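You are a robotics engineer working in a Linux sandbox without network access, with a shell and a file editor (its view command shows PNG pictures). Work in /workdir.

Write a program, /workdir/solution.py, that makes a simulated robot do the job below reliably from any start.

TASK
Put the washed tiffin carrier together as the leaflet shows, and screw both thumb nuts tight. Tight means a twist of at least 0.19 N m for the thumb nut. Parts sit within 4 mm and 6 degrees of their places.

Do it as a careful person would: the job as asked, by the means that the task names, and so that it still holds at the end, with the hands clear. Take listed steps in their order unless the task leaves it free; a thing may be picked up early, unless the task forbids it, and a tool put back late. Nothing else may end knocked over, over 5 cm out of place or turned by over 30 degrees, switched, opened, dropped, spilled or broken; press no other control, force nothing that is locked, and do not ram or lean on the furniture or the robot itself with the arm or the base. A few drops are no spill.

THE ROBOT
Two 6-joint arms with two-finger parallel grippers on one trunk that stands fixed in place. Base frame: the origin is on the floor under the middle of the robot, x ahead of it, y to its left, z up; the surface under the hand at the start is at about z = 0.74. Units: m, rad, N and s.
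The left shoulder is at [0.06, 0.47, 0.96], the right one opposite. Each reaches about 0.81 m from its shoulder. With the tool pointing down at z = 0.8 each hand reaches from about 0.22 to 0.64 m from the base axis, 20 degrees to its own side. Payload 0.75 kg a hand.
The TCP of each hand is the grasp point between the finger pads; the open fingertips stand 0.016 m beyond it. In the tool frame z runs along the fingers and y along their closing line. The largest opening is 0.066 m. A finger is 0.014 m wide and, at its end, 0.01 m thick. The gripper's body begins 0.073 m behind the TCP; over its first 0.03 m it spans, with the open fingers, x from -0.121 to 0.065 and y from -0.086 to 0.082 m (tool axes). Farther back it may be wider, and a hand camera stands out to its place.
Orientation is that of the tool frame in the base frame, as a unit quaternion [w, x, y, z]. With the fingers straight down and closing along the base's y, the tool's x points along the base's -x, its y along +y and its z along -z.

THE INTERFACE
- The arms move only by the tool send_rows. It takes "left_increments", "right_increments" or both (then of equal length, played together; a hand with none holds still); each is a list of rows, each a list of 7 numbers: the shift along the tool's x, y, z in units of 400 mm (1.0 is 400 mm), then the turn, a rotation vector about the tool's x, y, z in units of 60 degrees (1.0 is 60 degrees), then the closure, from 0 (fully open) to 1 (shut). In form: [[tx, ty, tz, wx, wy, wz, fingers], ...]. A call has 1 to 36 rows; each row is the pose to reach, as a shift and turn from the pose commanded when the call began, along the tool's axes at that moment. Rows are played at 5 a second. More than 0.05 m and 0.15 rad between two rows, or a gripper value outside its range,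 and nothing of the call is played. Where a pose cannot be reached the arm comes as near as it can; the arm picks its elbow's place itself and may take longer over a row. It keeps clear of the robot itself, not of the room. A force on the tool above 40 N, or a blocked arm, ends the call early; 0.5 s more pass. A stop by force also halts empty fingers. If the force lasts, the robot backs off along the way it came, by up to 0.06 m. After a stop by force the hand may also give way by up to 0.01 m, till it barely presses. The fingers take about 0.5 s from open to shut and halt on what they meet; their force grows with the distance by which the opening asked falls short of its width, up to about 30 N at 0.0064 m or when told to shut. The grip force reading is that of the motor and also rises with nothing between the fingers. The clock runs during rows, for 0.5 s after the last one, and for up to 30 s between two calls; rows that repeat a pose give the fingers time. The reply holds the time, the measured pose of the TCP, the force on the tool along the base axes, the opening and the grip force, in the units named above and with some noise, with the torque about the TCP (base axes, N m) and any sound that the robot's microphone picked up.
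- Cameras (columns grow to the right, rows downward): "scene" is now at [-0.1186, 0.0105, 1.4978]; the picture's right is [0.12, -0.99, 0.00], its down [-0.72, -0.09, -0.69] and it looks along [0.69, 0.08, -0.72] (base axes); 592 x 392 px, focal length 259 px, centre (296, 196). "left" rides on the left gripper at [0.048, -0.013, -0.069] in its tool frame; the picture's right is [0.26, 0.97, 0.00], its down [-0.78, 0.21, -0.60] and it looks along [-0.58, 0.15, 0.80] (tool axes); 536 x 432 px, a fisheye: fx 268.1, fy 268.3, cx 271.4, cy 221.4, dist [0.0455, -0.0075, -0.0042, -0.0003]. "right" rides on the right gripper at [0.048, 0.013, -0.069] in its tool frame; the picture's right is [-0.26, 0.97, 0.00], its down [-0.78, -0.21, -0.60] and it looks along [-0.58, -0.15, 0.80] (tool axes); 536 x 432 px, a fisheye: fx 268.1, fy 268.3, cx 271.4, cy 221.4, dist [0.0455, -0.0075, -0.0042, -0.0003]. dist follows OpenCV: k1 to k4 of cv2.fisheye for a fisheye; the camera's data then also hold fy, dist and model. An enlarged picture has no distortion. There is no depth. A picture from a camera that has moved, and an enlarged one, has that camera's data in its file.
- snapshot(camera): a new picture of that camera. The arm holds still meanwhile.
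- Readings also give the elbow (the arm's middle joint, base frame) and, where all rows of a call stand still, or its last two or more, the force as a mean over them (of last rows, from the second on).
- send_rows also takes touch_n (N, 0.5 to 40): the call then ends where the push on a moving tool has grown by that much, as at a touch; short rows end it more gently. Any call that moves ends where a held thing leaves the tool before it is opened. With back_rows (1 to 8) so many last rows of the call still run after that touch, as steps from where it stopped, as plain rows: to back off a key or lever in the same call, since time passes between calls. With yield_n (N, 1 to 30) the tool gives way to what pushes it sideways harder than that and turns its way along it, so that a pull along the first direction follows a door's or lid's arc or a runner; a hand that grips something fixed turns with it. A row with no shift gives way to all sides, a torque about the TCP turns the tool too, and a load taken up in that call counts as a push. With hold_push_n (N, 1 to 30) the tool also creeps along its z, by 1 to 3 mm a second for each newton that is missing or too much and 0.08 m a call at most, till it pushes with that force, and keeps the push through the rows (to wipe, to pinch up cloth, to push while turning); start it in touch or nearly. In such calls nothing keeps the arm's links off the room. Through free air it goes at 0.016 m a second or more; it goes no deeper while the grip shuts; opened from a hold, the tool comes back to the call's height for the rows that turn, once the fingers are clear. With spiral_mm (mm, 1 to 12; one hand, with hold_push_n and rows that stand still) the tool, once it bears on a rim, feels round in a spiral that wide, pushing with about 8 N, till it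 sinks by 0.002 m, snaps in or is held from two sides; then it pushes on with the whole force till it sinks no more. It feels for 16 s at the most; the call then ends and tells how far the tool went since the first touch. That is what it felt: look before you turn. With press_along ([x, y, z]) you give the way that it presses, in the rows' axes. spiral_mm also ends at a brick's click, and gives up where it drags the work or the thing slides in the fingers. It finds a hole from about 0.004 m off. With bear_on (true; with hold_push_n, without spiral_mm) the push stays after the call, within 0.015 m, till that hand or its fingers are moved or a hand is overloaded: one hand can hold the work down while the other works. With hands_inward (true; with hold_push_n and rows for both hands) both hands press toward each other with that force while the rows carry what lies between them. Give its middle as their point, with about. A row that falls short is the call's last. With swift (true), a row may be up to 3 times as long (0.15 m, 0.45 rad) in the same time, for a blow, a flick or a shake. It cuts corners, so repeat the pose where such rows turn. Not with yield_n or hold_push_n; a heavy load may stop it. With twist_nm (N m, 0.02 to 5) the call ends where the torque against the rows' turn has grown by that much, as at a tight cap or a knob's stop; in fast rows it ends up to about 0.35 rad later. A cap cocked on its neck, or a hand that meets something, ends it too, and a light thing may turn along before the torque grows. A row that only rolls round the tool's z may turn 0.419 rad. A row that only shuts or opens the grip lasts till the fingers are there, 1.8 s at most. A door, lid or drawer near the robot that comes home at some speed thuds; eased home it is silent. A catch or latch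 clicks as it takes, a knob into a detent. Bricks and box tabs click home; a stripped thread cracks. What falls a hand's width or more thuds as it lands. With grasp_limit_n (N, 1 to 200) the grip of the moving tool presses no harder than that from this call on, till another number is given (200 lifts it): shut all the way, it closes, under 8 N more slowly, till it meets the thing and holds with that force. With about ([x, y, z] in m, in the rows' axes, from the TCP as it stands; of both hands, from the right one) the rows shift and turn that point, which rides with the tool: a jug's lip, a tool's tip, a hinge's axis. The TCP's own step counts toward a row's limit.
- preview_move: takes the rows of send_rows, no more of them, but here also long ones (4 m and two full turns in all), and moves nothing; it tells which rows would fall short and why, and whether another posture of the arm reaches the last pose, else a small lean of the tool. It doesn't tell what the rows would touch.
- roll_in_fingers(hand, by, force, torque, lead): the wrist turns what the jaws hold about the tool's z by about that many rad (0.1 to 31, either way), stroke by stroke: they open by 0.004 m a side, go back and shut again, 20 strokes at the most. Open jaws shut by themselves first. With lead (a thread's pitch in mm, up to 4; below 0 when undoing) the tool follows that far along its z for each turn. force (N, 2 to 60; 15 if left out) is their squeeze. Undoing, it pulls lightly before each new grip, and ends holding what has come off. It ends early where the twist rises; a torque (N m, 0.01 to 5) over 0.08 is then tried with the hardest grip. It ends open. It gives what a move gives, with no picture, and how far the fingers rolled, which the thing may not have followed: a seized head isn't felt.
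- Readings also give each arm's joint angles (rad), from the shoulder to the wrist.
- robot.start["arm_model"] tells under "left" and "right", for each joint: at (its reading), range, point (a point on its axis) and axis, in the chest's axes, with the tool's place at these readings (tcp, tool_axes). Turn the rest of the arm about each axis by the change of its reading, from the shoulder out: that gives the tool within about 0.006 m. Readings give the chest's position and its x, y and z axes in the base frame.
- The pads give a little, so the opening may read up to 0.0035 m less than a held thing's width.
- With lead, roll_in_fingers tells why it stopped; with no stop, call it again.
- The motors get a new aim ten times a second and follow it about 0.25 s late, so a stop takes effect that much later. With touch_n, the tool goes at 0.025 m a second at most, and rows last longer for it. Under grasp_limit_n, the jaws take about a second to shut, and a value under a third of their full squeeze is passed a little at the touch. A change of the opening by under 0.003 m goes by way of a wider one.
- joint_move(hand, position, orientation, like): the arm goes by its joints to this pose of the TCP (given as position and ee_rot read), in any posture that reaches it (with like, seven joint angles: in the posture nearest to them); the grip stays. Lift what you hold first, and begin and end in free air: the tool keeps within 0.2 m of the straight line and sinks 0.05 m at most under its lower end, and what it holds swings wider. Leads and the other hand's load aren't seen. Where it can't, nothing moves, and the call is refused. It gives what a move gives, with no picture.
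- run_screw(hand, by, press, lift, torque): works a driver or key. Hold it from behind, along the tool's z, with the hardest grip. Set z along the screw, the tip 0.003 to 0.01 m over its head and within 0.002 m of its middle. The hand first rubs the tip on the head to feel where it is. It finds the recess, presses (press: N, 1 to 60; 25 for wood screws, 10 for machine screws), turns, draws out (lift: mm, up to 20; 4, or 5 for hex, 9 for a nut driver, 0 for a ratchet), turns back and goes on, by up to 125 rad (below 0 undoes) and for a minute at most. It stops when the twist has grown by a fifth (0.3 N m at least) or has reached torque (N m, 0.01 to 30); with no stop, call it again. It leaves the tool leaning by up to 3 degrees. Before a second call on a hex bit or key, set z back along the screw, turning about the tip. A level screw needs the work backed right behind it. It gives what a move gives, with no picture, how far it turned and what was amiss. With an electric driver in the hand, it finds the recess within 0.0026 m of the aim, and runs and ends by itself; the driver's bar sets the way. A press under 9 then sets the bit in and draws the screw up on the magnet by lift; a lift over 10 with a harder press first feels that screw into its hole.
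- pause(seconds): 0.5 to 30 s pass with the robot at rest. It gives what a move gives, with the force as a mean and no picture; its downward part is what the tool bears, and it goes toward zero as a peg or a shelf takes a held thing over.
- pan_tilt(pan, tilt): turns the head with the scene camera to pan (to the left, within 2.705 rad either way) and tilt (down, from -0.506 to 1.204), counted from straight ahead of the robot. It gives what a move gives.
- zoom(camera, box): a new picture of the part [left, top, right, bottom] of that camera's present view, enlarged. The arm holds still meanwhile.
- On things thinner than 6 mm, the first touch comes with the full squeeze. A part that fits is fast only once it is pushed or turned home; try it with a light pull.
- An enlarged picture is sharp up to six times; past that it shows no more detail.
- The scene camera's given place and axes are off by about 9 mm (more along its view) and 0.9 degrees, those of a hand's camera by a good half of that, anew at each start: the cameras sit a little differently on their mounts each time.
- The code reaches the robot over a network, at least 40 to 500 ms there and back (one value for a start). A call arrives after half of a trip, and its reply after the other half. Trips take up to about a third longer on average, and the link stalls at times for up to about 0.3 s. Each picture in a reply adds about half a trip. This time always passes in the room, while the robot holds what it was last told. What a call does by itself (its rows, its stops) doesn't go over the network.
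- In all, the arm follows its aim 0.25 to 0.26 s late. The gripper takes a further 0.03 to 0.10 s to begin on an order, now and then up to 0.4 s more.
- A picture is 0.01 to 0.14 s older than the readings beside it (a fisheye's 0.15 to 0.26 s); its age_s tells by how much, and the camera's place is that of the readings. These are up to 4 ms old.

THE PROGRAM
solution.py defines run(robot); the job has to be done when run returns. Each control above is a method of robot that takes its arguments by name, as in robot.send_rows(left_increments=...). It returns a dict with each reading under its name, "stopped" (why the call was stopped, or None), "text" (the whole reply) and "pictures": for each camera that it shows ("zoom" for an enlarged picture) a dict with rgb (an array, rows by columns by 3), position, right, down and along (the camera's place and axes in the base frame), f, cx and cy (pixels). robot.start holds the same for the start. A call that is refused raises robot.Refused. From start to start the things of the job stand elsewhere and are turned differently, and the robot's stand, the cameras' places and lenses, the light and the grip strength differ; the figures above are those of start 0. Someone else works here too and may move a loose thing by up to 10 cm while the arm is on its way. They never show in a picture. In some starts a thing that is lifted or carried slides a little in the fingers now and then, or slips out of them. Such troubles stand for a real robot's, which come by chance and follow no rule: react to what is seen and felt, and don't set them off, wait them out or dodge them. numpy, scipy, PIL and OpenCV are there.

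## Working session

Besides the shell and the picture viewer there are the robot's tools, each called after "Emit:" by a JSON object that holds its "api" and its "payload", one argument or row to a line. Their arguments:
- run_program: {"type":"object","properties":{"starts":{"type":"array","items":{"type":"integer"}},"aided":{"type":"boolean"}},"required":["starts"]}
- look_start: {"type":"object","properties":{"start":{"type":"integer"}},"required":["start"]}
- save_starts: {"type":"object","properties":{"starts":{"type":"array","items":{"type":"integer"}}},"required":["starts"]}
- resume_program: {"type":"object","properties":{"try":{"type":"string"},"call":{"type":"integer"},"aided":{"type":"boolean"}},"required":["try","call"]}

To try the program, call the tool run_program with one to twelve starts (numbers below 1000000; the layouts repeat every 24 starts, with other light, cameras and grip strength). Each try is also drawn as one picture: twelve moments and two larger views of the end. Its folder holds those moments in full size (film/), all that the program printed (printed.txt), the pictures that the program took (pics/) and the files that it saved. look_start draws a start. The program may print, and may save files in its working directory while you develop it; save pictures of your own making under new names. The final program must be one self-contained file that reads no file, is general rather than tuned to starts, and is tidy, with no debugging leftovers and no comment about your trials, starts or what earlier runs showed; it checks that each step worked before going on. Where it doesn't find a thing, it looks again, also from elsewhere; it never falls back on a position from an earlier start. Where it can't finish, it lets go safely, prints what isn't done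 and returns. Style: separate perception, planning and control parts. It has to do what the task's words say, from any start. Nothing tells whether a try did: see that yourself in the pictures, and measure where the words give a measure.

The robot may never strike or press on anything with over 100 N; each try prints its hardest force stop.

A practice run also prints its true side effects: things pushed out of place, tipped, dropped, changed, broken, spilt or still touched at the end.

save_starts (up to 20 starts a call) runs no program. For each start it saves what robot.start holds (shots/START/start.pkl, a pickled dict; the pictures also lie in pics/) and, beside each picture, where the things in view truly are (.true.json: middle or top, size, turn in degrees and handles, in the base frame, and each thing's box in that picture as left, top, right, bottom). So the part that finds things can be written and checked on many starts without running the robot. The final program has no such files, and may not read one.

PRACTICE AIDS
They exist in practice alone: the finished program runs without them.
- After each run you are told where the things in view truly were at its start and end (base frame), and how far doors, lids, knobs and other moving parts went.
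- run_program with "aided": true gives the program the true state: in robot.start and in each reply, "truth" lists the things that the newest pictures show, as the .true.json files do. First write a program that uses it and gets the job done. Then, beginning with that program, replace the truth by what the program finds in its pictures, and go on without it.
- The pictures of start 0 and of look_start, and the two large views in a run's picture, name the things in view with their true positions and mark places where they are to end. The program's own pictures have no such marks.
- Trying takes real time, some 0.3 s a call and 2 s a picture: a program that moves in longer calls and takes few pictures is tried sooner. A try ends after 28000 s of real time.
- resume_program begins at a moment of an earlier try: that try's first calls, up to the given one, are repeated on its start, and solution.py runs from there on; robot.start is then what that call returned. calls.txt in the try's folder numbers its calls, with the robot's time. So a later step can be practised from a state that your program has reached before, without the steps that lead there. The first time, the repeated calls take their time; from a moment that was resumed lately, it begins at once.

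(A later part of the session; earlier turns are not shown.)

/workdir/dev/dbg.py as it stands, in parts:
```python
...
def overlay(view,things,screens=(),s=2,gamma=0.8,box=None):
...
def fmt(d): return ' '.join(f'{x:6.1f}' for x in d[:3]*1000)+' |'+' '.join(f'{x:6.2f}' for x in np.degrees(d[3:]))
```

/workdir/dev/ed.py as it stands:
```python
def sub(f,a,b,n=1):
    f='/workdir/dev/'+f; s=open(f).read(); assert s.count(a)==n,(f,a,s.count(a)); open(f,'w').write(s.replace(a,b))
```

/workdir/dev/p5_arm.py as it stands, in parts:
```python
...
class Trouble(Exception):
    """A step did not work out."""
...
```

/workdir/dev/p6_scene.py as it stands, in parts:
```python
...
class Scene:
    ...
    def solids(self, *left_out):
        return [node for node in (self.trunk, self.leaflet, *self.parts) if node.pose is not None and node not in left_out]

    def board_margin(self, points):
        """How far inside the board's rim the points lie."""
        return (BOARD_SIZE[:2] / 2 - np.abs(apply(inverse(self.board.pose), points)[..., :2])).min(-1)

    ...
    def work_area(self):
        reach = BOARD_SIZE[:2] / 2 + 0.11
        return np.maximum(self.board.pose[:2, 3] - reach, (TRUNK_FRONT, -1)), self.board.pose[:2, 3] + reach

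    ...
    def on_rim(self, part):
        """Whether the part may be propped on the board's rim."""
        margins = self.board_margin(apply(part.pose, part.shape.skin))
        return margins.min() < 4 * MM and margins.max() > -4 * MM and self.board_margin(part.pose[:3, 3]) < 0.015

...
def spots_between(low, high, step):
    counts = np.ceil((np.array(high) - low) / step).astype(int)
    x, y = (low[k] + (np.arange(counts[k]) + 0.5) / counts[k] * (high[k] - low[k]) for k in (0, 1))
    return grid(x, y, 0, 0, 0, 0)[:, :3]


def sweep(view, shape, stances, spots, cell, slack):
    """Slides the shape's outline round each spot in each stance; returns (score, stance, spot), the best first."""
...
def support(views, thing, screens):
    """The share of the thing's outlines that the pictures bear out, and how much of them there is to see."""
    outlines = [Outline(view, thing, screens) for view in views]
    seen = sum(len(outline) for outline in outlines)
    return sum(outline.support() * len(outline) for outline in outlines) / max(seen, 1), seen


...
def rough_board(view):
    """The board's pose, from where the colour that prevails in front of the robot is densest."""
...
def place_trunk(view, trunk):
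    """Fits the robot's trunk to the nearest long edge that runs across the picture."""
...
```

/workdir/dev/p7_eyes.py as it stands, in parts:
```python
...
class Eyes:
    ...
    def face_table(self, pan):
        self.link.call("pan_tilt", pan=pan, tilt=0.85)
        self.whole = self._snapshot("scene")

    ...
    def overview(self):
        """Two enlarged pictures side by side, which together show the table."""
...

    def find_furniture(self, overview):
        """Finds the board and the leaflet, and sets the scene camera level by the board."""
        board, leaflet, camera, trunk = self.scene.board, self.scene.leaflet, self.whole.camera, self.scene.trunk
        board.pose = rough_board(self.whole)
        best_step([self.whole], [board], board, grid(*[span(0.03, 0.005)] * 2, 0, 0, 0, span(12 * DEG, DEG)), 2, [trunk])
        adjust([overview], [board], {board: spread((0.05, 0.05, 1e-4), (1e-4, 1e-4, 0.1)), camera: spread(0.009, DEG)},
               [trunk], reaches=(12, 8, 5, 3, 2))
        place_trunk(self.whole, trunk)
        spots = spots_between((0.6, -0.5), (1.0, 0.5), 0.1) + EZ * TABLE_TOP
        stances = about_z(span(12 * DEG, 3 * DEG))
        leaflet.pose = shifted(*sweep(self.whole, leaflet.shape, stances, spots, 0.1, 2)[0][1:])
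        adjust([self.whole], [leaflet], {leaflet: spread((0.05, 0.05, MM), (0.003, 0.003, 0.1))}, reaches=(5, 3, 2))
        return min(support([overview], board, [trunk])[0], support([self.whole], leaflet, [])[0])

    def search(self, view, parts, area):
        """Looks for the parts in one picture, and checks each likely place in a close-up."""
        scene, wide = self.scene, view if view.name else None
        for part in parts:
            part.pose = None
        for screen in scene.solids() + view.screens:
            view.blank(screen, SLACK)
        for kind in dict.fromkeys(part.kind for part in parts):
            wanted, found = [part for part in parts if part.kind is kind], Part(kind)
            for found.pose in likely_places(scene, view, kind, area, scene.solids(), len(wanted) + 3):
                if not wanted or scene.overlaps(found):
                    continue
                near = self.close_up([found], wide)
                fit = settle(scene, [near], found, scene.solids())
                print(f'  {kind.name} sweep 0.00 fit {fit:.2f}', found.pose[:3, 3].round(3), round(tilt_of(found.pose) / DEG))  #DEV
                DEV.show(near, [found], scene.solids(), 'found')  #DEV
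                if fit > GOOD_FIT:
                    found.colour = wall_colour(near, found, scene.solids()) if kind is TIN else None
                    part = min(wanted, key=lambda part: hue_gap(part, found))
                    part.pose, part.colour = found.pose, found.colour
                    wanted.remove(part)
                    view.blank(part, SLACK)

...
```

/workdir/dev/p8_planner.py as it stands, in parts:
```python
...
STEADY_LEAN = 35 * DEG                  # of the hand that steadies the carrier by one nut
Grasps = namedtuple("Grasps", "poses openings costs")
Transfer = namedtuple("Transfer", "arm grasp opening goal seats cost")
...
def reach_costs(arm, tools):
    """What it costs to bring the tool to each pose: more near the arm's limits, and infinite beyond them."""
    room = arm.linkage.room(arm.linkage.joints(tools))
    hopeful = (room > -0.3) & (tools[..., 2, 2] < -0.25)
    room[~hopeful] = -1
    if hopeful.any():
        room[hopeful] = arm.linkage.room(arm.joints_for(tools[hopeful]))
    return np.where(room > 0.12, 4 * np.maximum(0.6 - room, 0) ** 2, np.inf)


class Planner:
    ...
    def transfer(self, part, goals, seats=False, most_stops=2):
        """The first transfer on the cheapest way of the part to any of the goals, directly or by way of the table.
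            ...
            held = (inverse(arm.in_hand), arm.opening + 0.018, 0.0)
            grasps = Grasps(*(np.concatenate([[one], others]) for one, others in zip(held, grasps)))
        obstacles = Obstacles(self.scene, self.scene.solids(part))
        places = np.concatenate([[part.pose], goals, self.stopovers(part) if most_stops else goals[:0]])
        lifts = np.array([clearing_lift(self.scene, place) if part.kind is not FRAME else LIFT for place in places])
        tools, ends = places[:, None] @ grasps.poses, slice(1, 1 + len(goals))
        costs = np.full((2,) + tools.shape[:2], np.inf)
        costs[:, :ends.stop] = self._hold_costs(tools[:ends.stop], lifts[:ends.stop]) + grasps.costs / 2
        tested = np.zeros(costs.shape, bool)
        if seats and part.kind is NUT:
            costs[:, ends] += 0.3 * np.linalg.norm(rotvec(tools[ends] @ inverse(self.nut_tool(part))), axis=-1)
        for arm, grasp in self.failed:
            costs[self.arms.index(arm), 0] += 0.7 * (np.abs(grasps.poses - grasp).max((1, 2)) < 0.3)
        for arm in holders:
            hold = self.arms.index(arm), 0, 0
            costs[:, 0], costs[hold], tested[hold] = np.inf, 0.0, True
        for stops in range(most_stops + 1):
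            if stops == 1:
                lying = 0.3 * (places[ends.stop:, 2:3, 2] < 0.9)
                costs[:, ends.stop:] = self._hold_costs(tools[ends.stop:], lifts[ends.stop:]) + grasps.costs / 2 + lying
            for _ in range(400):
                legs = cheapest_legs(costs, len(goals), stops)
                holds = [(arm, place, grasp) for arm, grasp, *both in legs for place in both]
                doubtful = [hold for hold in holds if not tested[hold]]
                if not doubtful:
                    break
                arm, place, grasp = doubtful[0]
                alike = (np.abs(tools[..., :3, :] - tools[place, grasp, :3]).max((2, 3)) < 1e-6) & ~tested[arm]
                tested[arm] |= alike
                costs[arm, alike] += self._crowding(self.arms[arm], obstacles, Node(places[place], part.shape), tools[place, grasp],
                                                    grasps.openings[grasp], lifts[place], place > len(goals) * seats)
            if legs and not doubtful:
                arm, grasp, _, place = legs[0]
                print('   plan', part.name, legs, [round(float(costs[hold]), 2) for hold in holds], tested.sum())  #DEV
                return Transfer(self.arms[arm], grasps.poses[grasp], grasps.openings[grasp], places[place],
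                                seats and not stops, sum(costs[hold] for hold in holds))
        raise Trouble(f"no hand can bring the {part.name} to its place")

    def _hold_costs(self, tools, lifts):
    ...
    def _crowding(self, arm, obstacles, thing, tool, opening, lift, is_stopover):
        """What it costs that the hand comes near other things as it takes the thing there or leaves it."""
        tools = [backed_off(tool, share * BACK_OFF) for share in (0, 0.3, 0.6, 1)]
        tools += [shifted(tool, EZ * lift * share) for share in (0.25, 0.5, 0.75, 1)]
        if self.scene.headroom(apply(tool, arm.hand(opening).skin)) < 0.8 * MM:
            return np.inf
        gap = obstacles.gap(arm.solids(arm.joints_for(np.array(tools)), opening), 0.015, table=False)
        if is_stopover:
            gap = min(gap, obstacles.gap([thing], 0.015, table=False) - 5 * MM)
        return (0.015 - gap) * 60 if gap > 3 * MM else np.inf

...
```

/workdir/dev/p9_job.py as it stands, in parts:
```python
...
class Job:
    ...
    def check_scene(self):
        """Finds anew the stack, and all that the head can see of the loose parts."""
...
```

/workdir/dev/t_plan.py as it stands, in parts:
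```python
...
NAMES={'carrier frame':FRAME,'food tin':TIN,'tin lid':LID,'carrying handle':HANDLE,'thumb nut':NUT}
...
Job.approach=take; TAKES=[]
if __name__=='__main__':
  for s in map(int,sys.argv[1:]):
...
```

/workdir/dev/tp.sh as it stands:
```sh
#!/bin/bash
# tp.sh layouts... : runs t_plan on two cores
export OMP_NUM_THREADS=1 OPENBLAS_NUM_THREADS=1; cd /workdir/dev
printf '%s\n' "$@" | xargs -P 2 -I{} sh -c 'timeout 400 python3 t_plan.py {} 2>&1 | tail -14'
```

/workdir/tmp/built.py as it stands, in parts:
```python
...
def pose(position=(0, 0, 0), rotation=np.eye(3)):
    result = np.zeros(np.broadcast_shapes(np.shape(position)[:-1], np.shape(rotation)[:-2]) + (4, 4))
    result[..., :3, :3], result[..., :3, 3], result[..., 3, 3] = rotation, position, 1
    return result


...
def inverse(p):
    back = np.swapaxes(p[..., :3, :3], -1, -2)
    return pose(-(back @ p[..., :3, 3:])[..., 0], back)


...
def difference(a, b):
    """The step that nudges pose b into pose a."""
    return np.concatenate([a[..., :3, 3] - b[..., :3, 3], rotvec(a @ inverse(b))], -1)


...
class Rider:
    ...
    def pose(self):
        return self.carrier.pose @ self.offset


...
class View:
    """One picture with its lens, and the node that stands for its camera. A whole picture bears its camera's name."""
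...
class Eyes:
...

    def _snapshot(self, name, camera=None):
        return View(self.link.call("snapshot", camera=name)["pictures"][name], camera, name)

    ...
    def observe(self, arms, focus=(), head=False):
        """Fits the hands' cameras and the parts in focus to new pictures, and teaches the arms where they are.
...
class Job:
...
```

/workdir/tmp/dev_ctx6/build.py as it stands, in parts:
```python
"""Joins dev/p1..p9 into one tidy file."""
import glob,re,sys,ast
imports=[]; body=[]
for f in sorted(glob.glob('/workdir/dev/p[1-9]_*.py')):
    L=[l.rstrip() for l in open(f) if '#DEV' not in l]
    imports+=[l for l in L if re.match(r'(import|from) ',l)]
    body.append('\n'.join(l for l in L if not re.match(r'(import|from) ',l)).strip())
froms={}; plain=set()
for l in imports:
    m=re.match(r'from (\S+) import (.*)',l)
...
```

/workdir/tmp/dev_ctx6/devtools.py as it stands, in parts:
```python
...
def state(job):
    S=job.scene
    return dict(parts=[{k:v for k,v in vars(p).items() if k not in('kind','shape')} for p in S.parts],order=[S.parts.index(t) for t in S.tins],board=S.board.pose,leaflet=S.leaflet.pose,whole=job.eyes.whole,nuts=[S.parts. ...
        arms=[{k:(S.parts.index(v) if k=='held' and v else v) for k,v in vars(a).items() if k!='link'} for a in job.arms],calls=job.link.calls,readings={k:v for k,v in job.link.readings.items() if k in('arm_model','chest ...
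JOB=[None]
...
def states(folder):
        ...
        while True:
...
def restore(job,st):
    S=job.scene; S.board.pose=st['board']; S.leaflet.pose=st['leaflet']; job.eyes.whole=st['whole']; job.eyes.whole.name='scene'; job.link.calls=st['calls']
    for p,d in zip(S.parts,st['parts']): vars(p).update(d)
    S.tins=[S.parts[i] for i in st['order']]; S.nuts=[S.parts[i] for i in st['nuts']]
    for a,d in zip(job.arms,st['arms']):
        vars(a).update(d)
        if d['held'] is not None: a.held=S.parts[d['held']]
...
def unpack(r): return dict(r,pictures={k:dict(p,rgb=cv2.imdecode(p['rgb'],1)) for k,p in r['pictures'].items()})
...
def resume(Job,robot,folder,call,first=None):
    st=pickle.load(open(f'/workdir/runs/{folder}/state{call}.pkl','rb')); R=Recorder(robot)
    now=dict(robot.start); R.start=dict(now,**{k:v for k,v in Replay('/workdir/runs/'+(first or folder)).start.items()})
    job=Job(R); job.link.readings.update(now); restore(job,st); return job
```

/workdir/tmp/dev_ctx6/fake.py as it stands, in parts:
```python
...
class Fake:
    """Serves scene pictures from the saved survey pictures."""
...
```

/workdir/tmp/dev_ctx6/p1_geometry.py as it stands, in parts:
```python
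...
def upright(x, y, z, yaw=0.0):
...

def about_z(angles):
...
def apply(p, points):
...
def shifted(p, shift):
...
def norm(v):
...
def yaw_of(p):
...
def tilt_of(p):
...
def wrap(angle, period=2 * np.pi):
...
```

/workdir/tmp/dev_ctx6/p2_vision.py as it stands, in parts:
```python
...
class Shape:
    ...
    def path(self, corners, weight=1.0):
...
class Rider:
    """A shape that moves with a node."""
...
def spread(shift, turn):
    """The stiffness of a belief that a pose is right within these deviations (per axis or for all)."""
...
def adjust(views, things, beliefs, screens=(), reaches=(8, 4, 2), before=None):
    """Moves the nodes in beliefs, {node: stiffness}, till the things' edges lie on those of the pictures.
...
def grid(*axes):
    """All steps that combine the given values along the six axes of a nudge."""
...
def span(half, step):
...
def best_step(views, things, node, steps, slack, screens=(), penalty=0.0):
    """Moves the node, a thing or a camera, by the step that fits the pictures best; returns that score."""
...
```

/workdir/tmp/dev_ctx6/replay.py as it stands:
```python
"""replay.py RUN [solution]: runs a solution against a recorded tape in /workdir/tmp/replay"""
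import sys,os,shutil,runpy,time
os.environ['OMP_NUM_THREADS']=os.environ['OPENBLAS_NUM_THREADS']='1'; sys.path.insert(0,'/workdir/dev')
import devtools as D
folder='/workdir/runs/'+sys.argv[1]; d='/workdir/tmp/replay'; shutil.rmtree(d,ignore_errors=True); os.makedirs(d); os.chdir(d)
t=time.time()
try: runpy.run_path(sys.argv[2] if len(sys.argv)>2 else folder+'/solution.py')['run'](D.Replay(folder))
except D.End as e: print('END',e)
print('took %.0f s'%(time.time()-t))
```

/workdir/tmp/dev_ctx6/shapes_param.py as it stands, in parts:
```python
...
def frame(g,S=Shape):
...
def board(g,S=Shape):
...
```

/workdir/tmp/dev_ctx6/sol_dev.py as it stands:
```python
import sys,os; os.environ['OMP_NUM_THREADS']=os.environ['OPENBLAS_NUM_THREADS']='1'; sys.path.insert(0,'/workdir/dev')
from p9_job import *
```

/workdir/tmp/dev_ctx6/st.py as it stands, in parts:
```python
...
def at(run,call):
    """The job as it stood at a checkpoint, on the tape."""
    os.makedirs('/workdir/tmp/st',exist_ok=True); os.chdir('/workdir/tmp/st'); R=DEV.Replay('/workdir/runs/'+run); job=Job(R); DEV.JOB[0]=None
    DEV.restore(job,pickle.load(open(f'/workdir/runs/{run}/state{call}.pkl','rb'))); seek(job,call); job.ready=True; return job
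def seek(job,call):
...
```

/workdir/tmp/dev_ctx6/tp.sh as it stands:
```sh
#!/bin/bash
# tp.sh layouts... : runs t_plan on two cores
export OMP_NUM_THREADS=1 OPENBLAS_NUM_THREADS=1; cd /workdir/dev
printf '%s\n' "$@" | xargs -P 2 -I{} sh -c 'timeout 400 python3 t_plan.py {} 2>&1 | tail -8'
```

```bash
cd /workdir/dev; tail -5 ../tmp/plan63.txt | cut -c1-200; echo; grep -n "handle" ../tmp/plan39.txt | tail -22 | cut -c1-200 | grep -v "\[(., [0-9]*, 0, [12])\]"
```

```text
   plan handle [(1, 17, 0, 2)] [0.1, 0.1] 3
   plan handle [(1, 17, 0, 2)] [0.1, 0.1] 3
   plan handle [(1, 17, 0, 2)] [0.1, 0.1] 3
   plan handle [(1, 120, 0, 69), (1, 173, 69, 155), (0, 18, 155, 8)] [1.08, 1.02, 1.02, 1.74, 0.44, 0.4] 460
   plan handle [(1, 120, 0, 69), (1, 173, 69, 155), (0, 18, 155, 8)] [1.08, 1.02, 1.02, 1.74, 0.44, 0.4] 460

51:   plan handle [(1, 120, 0, 71), (1, 173, 71, 139), (0, 15, 139, 3)] [1.06, 1.02, 1.02, 1.57, 0.41, 0.34] 510
52:   plan handle [(1, 120, 0, 71), (1, 173, 71, 139), (0, 15, 139, 3)] [1.06, 1.02, 1.02, 1.57, 0.41, 0.34] 510
53:   plan handle [(1, 0, 0, 71), (1, 174, 71, 139), (0, 16, 139, 3)] [0.0, 0.71, 1.02, 1.57, 0.41, 0.34] 419
54:   plan handle [(1, 127, 0, 173), (1, 0, 173, 7)] [0.42, 0.87, 0.3, 0.3] 397
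55:   plan handle [(1, 0, 0, 173), (1, 1, 173, 7)] [0.0, 0.56, 0.3, 0.3] 361
```

```bash
cd /workdir/dev; python - <<'EOF'
from ed import sub
sub('p8_planner.py','''Grasps = namedtuple(''','''RISKY = 4.0                             # what a pose costs that leaves the arm or the hand hardly any room
Grasps = namedtuple(''')
sub('p8_planner.py','''np.where(room > 0.12, 4 * np.maximum(0.6 - room, 0) ** 2, np.inf)''','''np.where(room > 0.04, 4 * np.maximum(0.6 - room, 0) ** 2 + RISKY * (room < 0.12), np.inf)''')
sub('p8_planner.py','''        return (0.015 - gap) * 60 if gap > 3 * MM else np.inf''','''        return (0.015 - gap) * 60 + RISKY * (gap < 3 * MM) if gap > MM else np.inf''')
sub('p8_planner.py','''        tested = np.zeros(costs.shape, bool)
''','''        tested, found = np.zeros(costs.shape, bool), []
''')
sub('p8_planner.py','''                return Transfer(self.arms[arm], grasps.poses[grasp], grasps.openings[grasp], places[place],
                                seats and not stops, sum(costs[hold] for hold in holds))
        raise Trouble(f"no hand can bring the {part.name} to its place")
''','''                found.append(Transfer(self.arms[arm], grasps.poses[grasp], grasps.openings[grasp], places[place],
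                                      seats and not stops, sum(costs[hold] for hold in holds)))
                if max(costs[hold] for hold in holds) < RISKY:
                    break
        if not found:
            raise Trouble(f"no hand can bring the {part.name} to its place")
        return min(found, key=lambda transfer: transfer.cost)
''')
sub('p8_planner.py','for _ in range(400):','for _ in range(600):')
EOF
./tp.sh 63 87 24 35; cp sol_dev.py ../solution.py; free -m
```

```text
87 ok 37s rows 2843 [0.37 0.  ] -2 Nr:1.5 Nl:0.4 Hr:4.1 Hr:1.5 Fr:0.3 tr:0.1 tl:0.1 tl:0.1 lr:0.1 hr:0.3 nl:0.2 nr:0.3
63 ok 54s rows 2761 [0.37 0.  ] -3 Nr:1.8 Nl:0.4 Hr:5.7 Hr:2.3 Fr:0.3 tr:0.1 tl:0.1 tl:0.2 lr:0.1 hr:0.2 nl:0.2 nr:0.4
24 ok 17s rows 2348 [0.37 0.03] 0 Fl:0.3 tr:0.3 tl:0.0 tl:-0.0 lr:0.3 hl:0.5 nr:0.5 nl:0.9
35 ok 33s rows 2715 [ 0.35 -0.01] 0 Nr:2.5 Nr:5.5 Nl:3.2 Fr:0.3 tr:0.1 tl:0.1 tl:0.1 lr:0.1 hr:0.2 nr:0.2 nl:0.5
               total        used        free      shared  buff/cache   available
Mem:            3987         368        3392          13         447        3618
Swap:              0           0           0
```

```bash
cd /workdir/dev; cat > bench.py <<'EOF'
"""Re-runs recorded observe calls with the present code."""
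from st import *
class Loose(DEV.Replay):
    """Serves the next picture of the asked camera; makes up hand zooms that were not recorded."""
    def snapshot(s,camera):
        while not(s.T[s.i+1][0]=='snapshot' and s.T[s.i+1][1]['camera']==camera): s.i+=1
        s.i+=1; r=DEV.unpack(s.T[s.i][2]); s.wide=getattr(s,'wide',{}); s.wide[camera]=r['pictures'][camera]; return r
    def zoom(s,camera,box):
        for j in range(s.i+1,min(s.i+4,len(s.T))):
            if s.T[j][0]=='zoom' and s.T[j][1]['camera']==camera: s.i=j; return DEV.unpack(s.T[j][2])
        w=s.wide[camera]; return {'pictures':{'zoom':w}}
def load(run):
    os.makedirs('/workdir/tmp/st',exist_ok=True); os.chdir('/workdir/tmp/st')
    R=Loose('/workdir/runs/'+run); job=Job(R); DEV.JOB[0]=None; job.ready=True
    w=[r for n,a,r in R.T if n=='snapshot' and a['camera']=='scene'][0]; job.whole0=View(DEV.unpack(w)['pictures']['scene'],None,'scene')
    return job
def put(job,call,st):
    job.whole0.camera.pose=st['whole']; DEV.restore(job,dict(st,whole=job.whole0)); seek(job,call)
    if 'trunk' in st: job.scene.trunk.pose=st['trunk']
def again(job,entry):
    tag,call,info,st=entry; put(job,call,st); S=job.scene
    return job.eyes.observe([job.arms[i] for i in info['arms']],[S.parts[i] for i in info['focus']],info['head'])
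if __name__=='__main__':
    job=load(sys.argv[1]); DEV.SHOW[0]=False
    for e in DEV.states('/workdir/runs/'+sys.argv[1]):
        if int(sys.argv[2])<=e[1]<=int(sys.argv[3]):
            t=time.time(); f=again(job,e); S=job.scene; p=[S.parts[i] for i in e[2]['focus']]
            print(e[1],e[2],np.round(f,2),'%.1fs'%(time.time()-t),fmt(difference(inverse(S.frame.pose)@p[0].pose,pose())) if p else '')
EOF
python - <<'EOF'
from ed import sub
sub('devtools.py',"board=S.board.pose,","board=S.board.pose,trunk=S.trunk.pose,")
sub('devtools.py',"S=job.scene; S.board.pose=st['board'];","S=job.scene; S.trunk.pose=st.get('trunk',S.trunk.pose); S.board.pose=st['board'];")
EOF
python bench.py 030_start0 30 72; python replay.py 030_start0 /workdir/solution.py | tail -5; python -m pyflakes --version 2>/dev/null; python build.py /workdir/tmp/built.py; python - <<'EOF'
import ast,builtins
src=open('/workdir/tmp/built.py').read(); t=ast.parse(src)
defined=set(dir(builtins))
for n in ast.walk(t):
    if isinstance(n,(ast.FunctionDef,ast.ClassDef)): defined.add(n.name)
    if isinstance(n,ast.Name) and isinstance(n.ctx,ast.Store): defined.add(n.id)
    if isinstance(n,ast.arg): defined.add(n.arg)
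    if isinstance(n,ast.alias): defined.add(n.asname or n.name)
    if isinstance(n,ast.ExceptHandler) and n.name: defined.add(n.name)
print('undefined',{n.id for n in ast.walk(t) if isinstance(n,ast.Name) and n.id not in defined})
EOF
```

```text
   likely nut [(0.85, 0), (0.85, 0)]
  nut sweep 0.00 fit 0.00 [0.212 0.133 0.74 ] 0
  nut sweep 0.00 fit 0.00 [ 0.236 -0.108  0.75 ] 0
END tape has send_rows at 23, asked snapshot
took 8 s
/workdir/tmp/built.py 2367 lines, longest 138
undefined set()Traceback (most recent call last):
  File "/workdir/dev/bench.py", line 27, in <module>
    t=time.time(); f=again(job,e); S=job.scene; p=[S.parts[i] for i in e[2]['focus']]
                     ~~~~~^^^^^^^
  File "/workdir/dev/bench.py", line 22, in again
    return job.eyes.observe([job.arms[i] for i in info['arms']],[S.parts[i] for i in info['focus']],info['head'])
           ~~~~~~~~~~~~~~~~^^^^^^^^^^^^^^^^^^^^^^^^^^^^^^^^^^^^^^^^^^^^^^^^^^^^^^^^^^^^^^^^^^^^^^^^^^^^^^^^^^^^^^
  File "/workdir/dev/p7_eyes.py", line 167, in observe
    views = [self.hand_view(arm) for arm in arms]
             ~~~~~~~~~~~~~~^^^^^
  File "/workdir/dev/p7_eyes.py", line 91, in hand_view
    view = self._snapshot(arm.name, Node(arm.pose @ arm.mount))
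  File "/workdir/dev/p7_eyes.py", line 22, in _snapshot
    return View(self.link.call("snapshot", camera=name)["pictures"][name], camera, name)
                ~~~~~~~~~~~~~~^^^^^^^^^^^^^^^^^^^^^^^^^
  File "/workdir/dev/p5_arm.py", line 22, in call
    reply = getattr(self.robot, control)(**arguments)
  File "/workdir/dev/bench.py", line 7, in snapshot
    s.i+=1; r=DEV.unpack(s.T[s.i][2]); s.wide=getattr(s,'wide',{}); s.wide[camera]=r['pictures'][camera]; return r
                                                                    ~~~~~~^^^^^^^^
TypeError: 'function' object does not support item assignment
```

```bash
cd /workdir/dev; sed -i "s/s.wide=getattr(s,'wide',{}); //; s/^    def snapshot(s,camera):/    wide={}\n    def snapshot(s,camera):/" bench.py; python bench.py 030_start0 30 72 & 
cat > t_nuts.py <<'EOF'
import os; os.environ['OMP_NUM_THREADS']=os.environ['OPENBLAS_NUM_THREADS']='1'
from t_plan import *
os.chdir('/workdir/tmp'); DEV.SHOW[0]=False
for s in map(int,sys.argv[1:]):
    R=Fake(s); job=Job(R); S=job.scene; E=job.eyes; E.arms=[]; E.face_table(0); ov=E.overview(); E.find_furniture(ov)
    with contextlib.redirect_stdout(io.StringIO()): job.check_scene()
    t=[t for t in R.truth if 'board' in t['name']][0]; N=upright(*t['centre'][:2],0.75,wrap(t['yaw']*DEG,np.pi/2))@inverse(S.board.pose); out=[]
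    for n in S.nuts:
        if n.pose is None: out.append('none'); continue
        c=apply(N@n.pose,EZ*0.0085); T=min([t for t in R.D['truth']+R.truth if 'nut' in t['name']],key=lambda t:norm(c-t['centre']))
        out.append('%s tilt %d/%d rim %d'%(((c-T['centre'])*1000).round(),tilt_of(n.pose)/DEG,T['tilt'],S.on_rim(n)))
    print(s,[p.name for p in S.parts if p.pose is None],out,flush=True)
EOF
python t_nuts.py 0 1 2 4 6 10 11 13 14 15 16 17 18 20 23; wait
```

```text
0 [] ['[-0.  1.  0.] tilt 0/0 rim 1', '[-1. -0.  0.] tilt 0/0 rim 0']
33 {'arms': [0], 'focus': [4], 'head': False} [0.83] 0.7s    0.0    0.0    0.0 |  0.00   0.00   0.00
37 {'arms': [0], 'focus': [4], 'head': True} [0.83] 1.3s    0.0    0.0    0.0 |  0.00   0.00   0.00
40 {'arms': [0], 'focus': [4], 'head': True} [0.82] 1.3s    0.0    0.0    0.0 |  0.00   0.00   0.00
45 {'arms': [0], 'focus': [4], 'head': True} [0.83] 0.8s    0.0    0.0    0.0 |  0.00   0.00   0.00
50 {'arms': [1], 'focus': [6], 'head': False} [0.84] 0.4s -117.0  115.6   -1.8 |  0.14  -0.20 -88.13
56 {'arms': [1], 'focus': [6], 'head': True} [0.79] 0.9s -116.1  116.2   39.1 |  1.25  -0.09 -88.24
60 {'arms': [1, 0], 'focus': [6, 4], 'head': True} [0.77 0.83] 2.1s  -70.3   -2.2  196.2 | -2.09   0.27 -150.10
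65 {'arms': [1, 0], 'focus': [6, 4], 'head': True} [0.75 0.84] 2.1s  -73.9   -0.0  182.9 | -0.91  -0.82 -149.91
70 {'arms': [1, 0], 'focus': [6, 4], 'head': True} [0.74 0.84] 1.9s  -74.6   -0.2  174.5 |  1.64  -1.87 -146.15
1 [] ['[ 1. -1.  0.] tilt 0/0 rim 0', '[ 0. -2.  0.] tilt 0/0 rim 0']
2 ['nut'] ['[2. 1. 1.] tilt 0/0 rim 0', 'none']
4 [] ['[ 1. -1.  1.] tilt 0/0 rim 1', '[ 2. -1. -2.] tilt 46/50 rim 1']
6 [] ['[ 1. -2.  1.] tilt 0/0 rim 1', '[ 0. -3.  1.] tilt 0/0 rim 1']
10 ['nut'] ['[ 1. -1.  1.] tilt 0/0 rim 0', 'none']
11 ['nut'] ['[ 1. -5.  1.] tilt 0/0 rim 0', 'none']
13 ['nut'] ['[1. 0. 0.] tilt 0/0 rim 0', 'none']
14 [] ['[ 0. -0.  1.] tilt 0/0 rim 0', '[-4. -1. 10.] tilt 24/18 rim 1']
15 [] ['[2. 0. 1.] tilt 0/0 rim 0', '[-0. -2.  1.] tilt 0/0 rim 1']
16 [] ['[ 1. -0.  1.] tilt 0/0 rim 0', '[-4. -1.  8.] tilt 25/19 rim 1']
17 ['nut'] ['[ 1. -5.  1.] tilt 0/0 rim 0', 'none']
18 [] ['[ 0. -2.  0.] tilt 0/0 rim 0', '[-0. -1.  0.] tilt 0/0 rim 1']
20 [] ['[-4. -2.  0.] tilt 0/0 rim 1', '[-1. -1.  0.] tilt 0/0 rim 0']
23 [] ['[ 7. -9.  1.] tilt 0/0 rim 0', '[ 9. -7.  1.] tilt 0/0 rim 1']
```

```bash
cd /workdir/dev; cat > /tmp/t.py <<'EOF'
import sys; sys.path.insert(0,'/workdir/dev')
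from t_plan import *
import os; os.chdir('/workdir/tmp'); DEV.SHOW[0]=False; ims=[]
for s in (23,11,17):
    R=Fake(s); job=Job(R); S=job.scene; E=job.eyes; E.arms=[]; E.face_table(0); ov=E.overview(); f=E.find_furniture(ov)
    with contextlib.redirect_stdout(io.StringIO()): job.check_scene()
    print(s,f,fmt(difference(E.whole.camera.pose,E.whole.given)))
    for p in S.parts[:6]:
        T=min([t for t in R.D['truth'] if NAMES.get(t['name']) is p.kind],key=lambda t:norm(p.pose[:3,3]-t['centre'])); print('  ',p.name,((p.pose[:3,3]-T['centre'])[:2]*1000).round(),p.pose[2,3].round(4))
    ims.append(overlay(ov,[S.board]+S.solids(S.trunk),[S.trunk],s=1))
cv2.imwrite('/workdir/tmp/m.png',np.vstack(ims))
EOF
python /tmp/t.py
```

```text
23 0.6532331737710475   -0.5   -0.6   12.5 |  1.49  -0.45  -0.08
   tin [-2. 36.] 0.7491
   tin [-4. 40.] 0.7469
   tin [-2. 32.] 0.7521
   lid [ 1. 35.] 0.7471
   frame [ 0. 33.] 0.7477
   handle [-43.  36.] 0.7526
11 0.7648913041858117   -0.4    0.1    3.3 | -0.00  -0.61   0.02
   tin [15.  5.] 0.75
   tin [29.  9.] 0.7522
   tin [24. 11.] 0.7524
   lid [15.  9.] 0.7493
   frame [21.  8.] 0.7517
   handle [16.  5.] 0.7493
17 0.6755701054581283   -0.1   -0.2   -0.2 |  0.52  -0.37  -0.01
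   tin [9. 5.] 0.7483
   tin [8. 2.] 0.748
   tin [9. 2.] 0.7484
   lid [9. 5.] 0.7477
   frame [10.  4.] 0.7473
   handle [9. 4.] 0.7493
```

View /workdir/tmp/m.png

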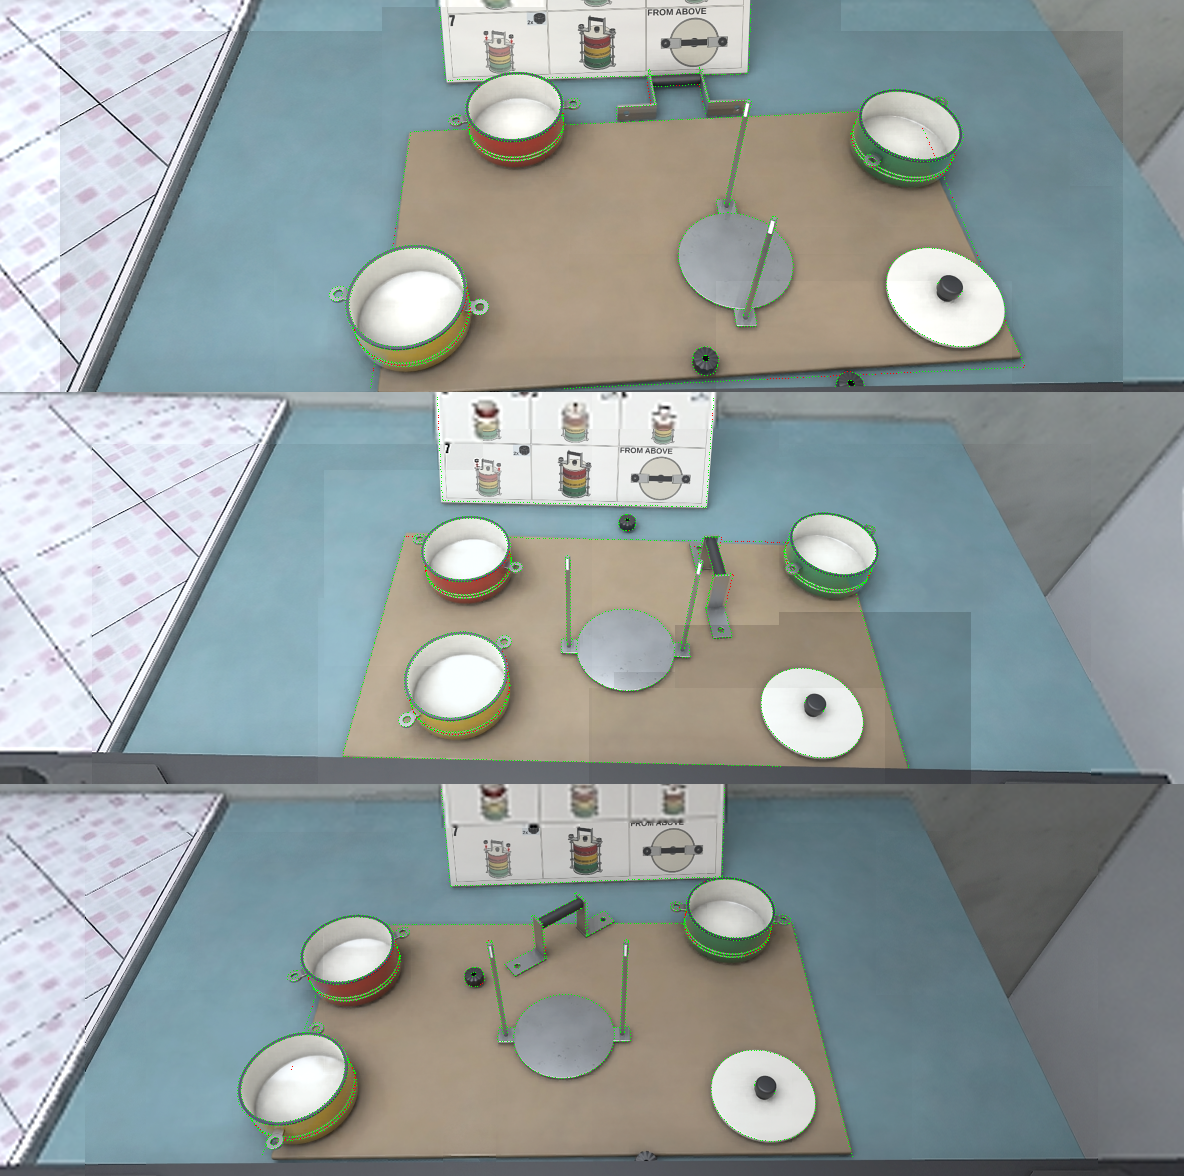

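```bash
cd /workdir/dev; python - <<'EOF'
from ed import sub
s=open('p7_eyes.py').read()
a=s.index('    def find_furniture('); b=s.index('    def search(self')
s=s[:a]+'''    def find_furniture(self, overview):
        """Finds the board, sets the scene camera level by it and by the parts on it, and finds the leaflet."""
        scene, board, leaflet = self.scene, self.scene.board, self.scene.leaflet
        large = [*scene.tins, scene.lid, scene.frame]
        board.pose = rough_board(self.whole)
        place_trunk(self.whole, scene.trunk)
        best_step([self.whole], [board], board, grid(*[span(0.03, 0.005)] * 2, 0, 0, 0, span(12 * DEG, DEG)), 2, [scene.trunk])
        self.level_camera(overview, [], (12, 8, 5, 3, 2))
        self.search(overview, large, scene.work_area())
        self.level_camera(overview, [part for part in large if part.pose is not None and scene.board_margin(part.pose[:3, 3]) > 0.02],
                          (8, 5, 3, 2))
        spots = spots_between((0.6, -0.5), (1.0, 0.5), 0.1) + EZ * TABLE_TOP
        stances = about_z(span(12 * DEG, 3 * DEG))
        leaflet.pose = shifted(*sweep(self.whole, leaflet.shape, stances, spots, 0.1, 2)[0][1:])
        adjust([self.whole], [leaflet], {leaflet: spread((0.05, 0.05, MM), (0.003, 0.003, 0.1))}, reaches=(5, 3, 2))
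        return min(support([overview], board, scene.solids())[0], support([self.whole], leaflet, [])[0])

    def level_camera(self, view, parts, reaches):
        """Moves the scene camera till the board, and these parts on it, lie flat at the board's height."""
        things, trunk = [self.scene.board, *parts], self.scene.trunk
        beliefs = {thing: spread((0.05, 0.05, 1e-4), (1e-4, 1e-4, 0.1)) for thing in things}
        flat = {thing: upright(*thing.pose[:2, 3], TABLE_TOP + BOARD_SIZE[2], yaw_of(thing.pose)) for thing in things}
        fringe = Rider(view.camera, inverse(view.camera.pose) @ shifted(trunk.pose, EX * 5 * MM), trunk.shape)
        adjust([view], things, {**beliefs, view.camera: spread(0.009, DEG)}, [fringe], reaches, {**flat, view.camera: view.given})
        place_trunk(self.whole, trunk)

'''+s[b:]
open('p7_eyes.py','w').write(s)
EOF
cat > t_level.py <<'EOF'
import os; os.environ['OMP_NUM_THREADS']=os.environ['OPENBLAS_NUM_THREADS']='1'
from t_plan import *
os.chdir('/workdir/tmp'); DEV.SHOW[0]=False
for s in map(int,sys.argv[1:]):
    R=Fake(s); job=Job(R); S=job.scene; E=job.eyes; E.arms=[]; E.face_table(0); ov=E.overview()
    with contextlib.redirect_stdout(io.StringIO()): f=E.find_furniture(ov); job.check_scene()
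    P=[p for p in S.parts[:5]+S.nuts if p.pose is not None and tilt_of(p.pose)<0.1]; TT=R.D['truth']+R.truth
    a=np.array([p.pose[:2,3] for p in P]+[S.board.pose[:2,3]])@[1,1j]; b=np.array([min([t for t in TT if NAMES.get(t['name']) is p.kind],key=lambda t:norm(p.pose[:3,3]-t['centre']))['centre'][:2] for p in P]+[[t for t in TT if 'board' in t['name']][0]['centre'][:2]])@[1,1j]
    k=slice(0,5); r=np.angle(((b[k]-b[k].mean())*np.conj(a[k]-a[k].mean())).sum()); e=((a-a[k].mean())*np.exp(1j*r)+b[k].mean()-b)*1000
    print(s,'%.2f'%f,'shift',np.round((a-b)[k].mean()*1000),'res',np.abs(e).round(0),'z',np.array([(p.pose[2,3]-0.75)*1000 for p in P[:5]]).round(1),flush=True)
EOF
python t_level.py 0 1 2 10 11 13 15 > /tmp/a.txt & python t_level.py 17 18 20 22 23 3 6 > /tmp/b.txt; wait; cat /tmp/a.txt /tmp/b.txt
```

```text
0 0.82 shift (-5-5j) res [1. 1. 1. 1. 0. 1. 1. 1.] z [0.6 0.4 0.9 0.6 1. ]
1 0.83 shift (-1+7j) res [1. 1. 1. 1. 0. 1. 1. 1.] z [0.3 0.3 1.  0.5 1. ]
2 0.84 shift (3+4j) res [1. 1. 0. 1. 0. 1. 1.] z [0.4 0.5 0.8 0.4 0.9]
10 0.84 shift (8-7j) res [1. 1. 1. 1. 0. 1. 0.] z [0.4 0.3 0.6 0.2 0.5]
11 0.84 shift (10-6j) res [1. 1. 1. 1. 1. 1. 1.] z [0.3 0.4 0.9 0.1 0.7]
13 0.83 shift (-9-6j) res [1. 1. 1. 1. 0. 1. 2.] z [0.5 0.3 1.1 0.5 0.5]
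15 0.85 shift (9-5j) res [2. 1. 1. 1. 0. 1. 1. 0.] z [0.5 0.5 0.9 1.2 0.2]
17 0.82 shift (4+2j) res [1. 1. 0. 1. 0. 0. 2.] z [0.4 0.5 0.4 0.1 0.6]
18 0.84 shift (1-1j) res [0. 1. 1. 1. 0. 1. 1. 1.] z [0.8 0.6 0.9 0.2 0.8]
20 0.80 shift (-0+11j) res [0. 0. 0. 1. 0. 1. 1. 1.] z [0.7 0.4 0.8 0.4 0.9]
22 0.85 shift (17-0j) res [1. 1. 1. 1. 0. 1. 1. 1.] z [0.4 0.3 1.5 0.2 0.6]
23 0.84 shift (12+15j) res [1. 1. 1. 1. 1. 0. 0.] z [0.5 1.6 0.7 0.2 0.2]
3 0.85 shift (-10+1j) res [1. 1. 0. 1. 0. 1. 1. 1.] z [0.3 2.8 0.7 0.6 1. ]
6 0.84 shift (9+6j) res [1. 1. 1. 1. 0. 1. 1. 1.] z [0.4 0.1 0.6 0.1 0.6]
```

```bash
cd /workdir; ls; cat solution.py | head -50; ls dev; ls runs | tail -20; df -h /workdir | tail -1; free -m
```

```text
dev
pics
runs
shots
solution.py
start0
tmp
import sys,os; os.environ['OMP_NUM_THREADS']=os.environ['OPENBLAS_NUM_THREADS']='1'; sys.path.insert(0,'/workdir/dev')
from p9_job import *
__pycache__
a_dither.py
a_prof.py
base.py
bench.py
build.py
calib.py
dbg.py
devtools.py
ed.py
fake.py
header.txt
kin.py
meas.py
mont.py
p1_geometry.py
p2_vision.py
p3_parts.py
p4_linkage.py
p5_arm.py
p6_scene.py
p7_eyes.py
p8_planner.py
p9_job.py
replay.py
shapes_param.py
sol_dev.py
st.py
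t_clear.py
t_exec.py
t_f.py
t_hand.py
t_level.py
t_nuts.py
t_plan.py
t_st.py
t_survey.py
t_trunk.py
t_why.py
tp.sh
tr.py
x_dither.py
x_prof.py
x_spiral.py
021_start0
022_start0
023_start0
024_start0
025_start0
026_start24
026_start26
026_start30
026_start39
027_start0
027_start1
027_start2
027_start3
028_start0
028_start1
029_start0
029_start1
029_start2
030_start0
030_start3
/dev/vda        252G  2.5G   79G   4% /
               total        used        free      shared  buff/cache   available
Mem:            3987         348        3347          13         513        3639
Swap:              0           0           0
```

```bash
cd /workdir; wc -l dev/p*.py
```

```text
   108 dev/p1_geometry.py
   442 dev/p2_vision.py
   188 dev/p3_parts.py
    83 dev/p4_linkage.py
   212 dev/p5_arm.py
   305 dev/p6_scene.py
   220 dev/p7_eyes.py
   395 dev/p8_planner.py
   458 dev/p9_job.py
  2411 total
```

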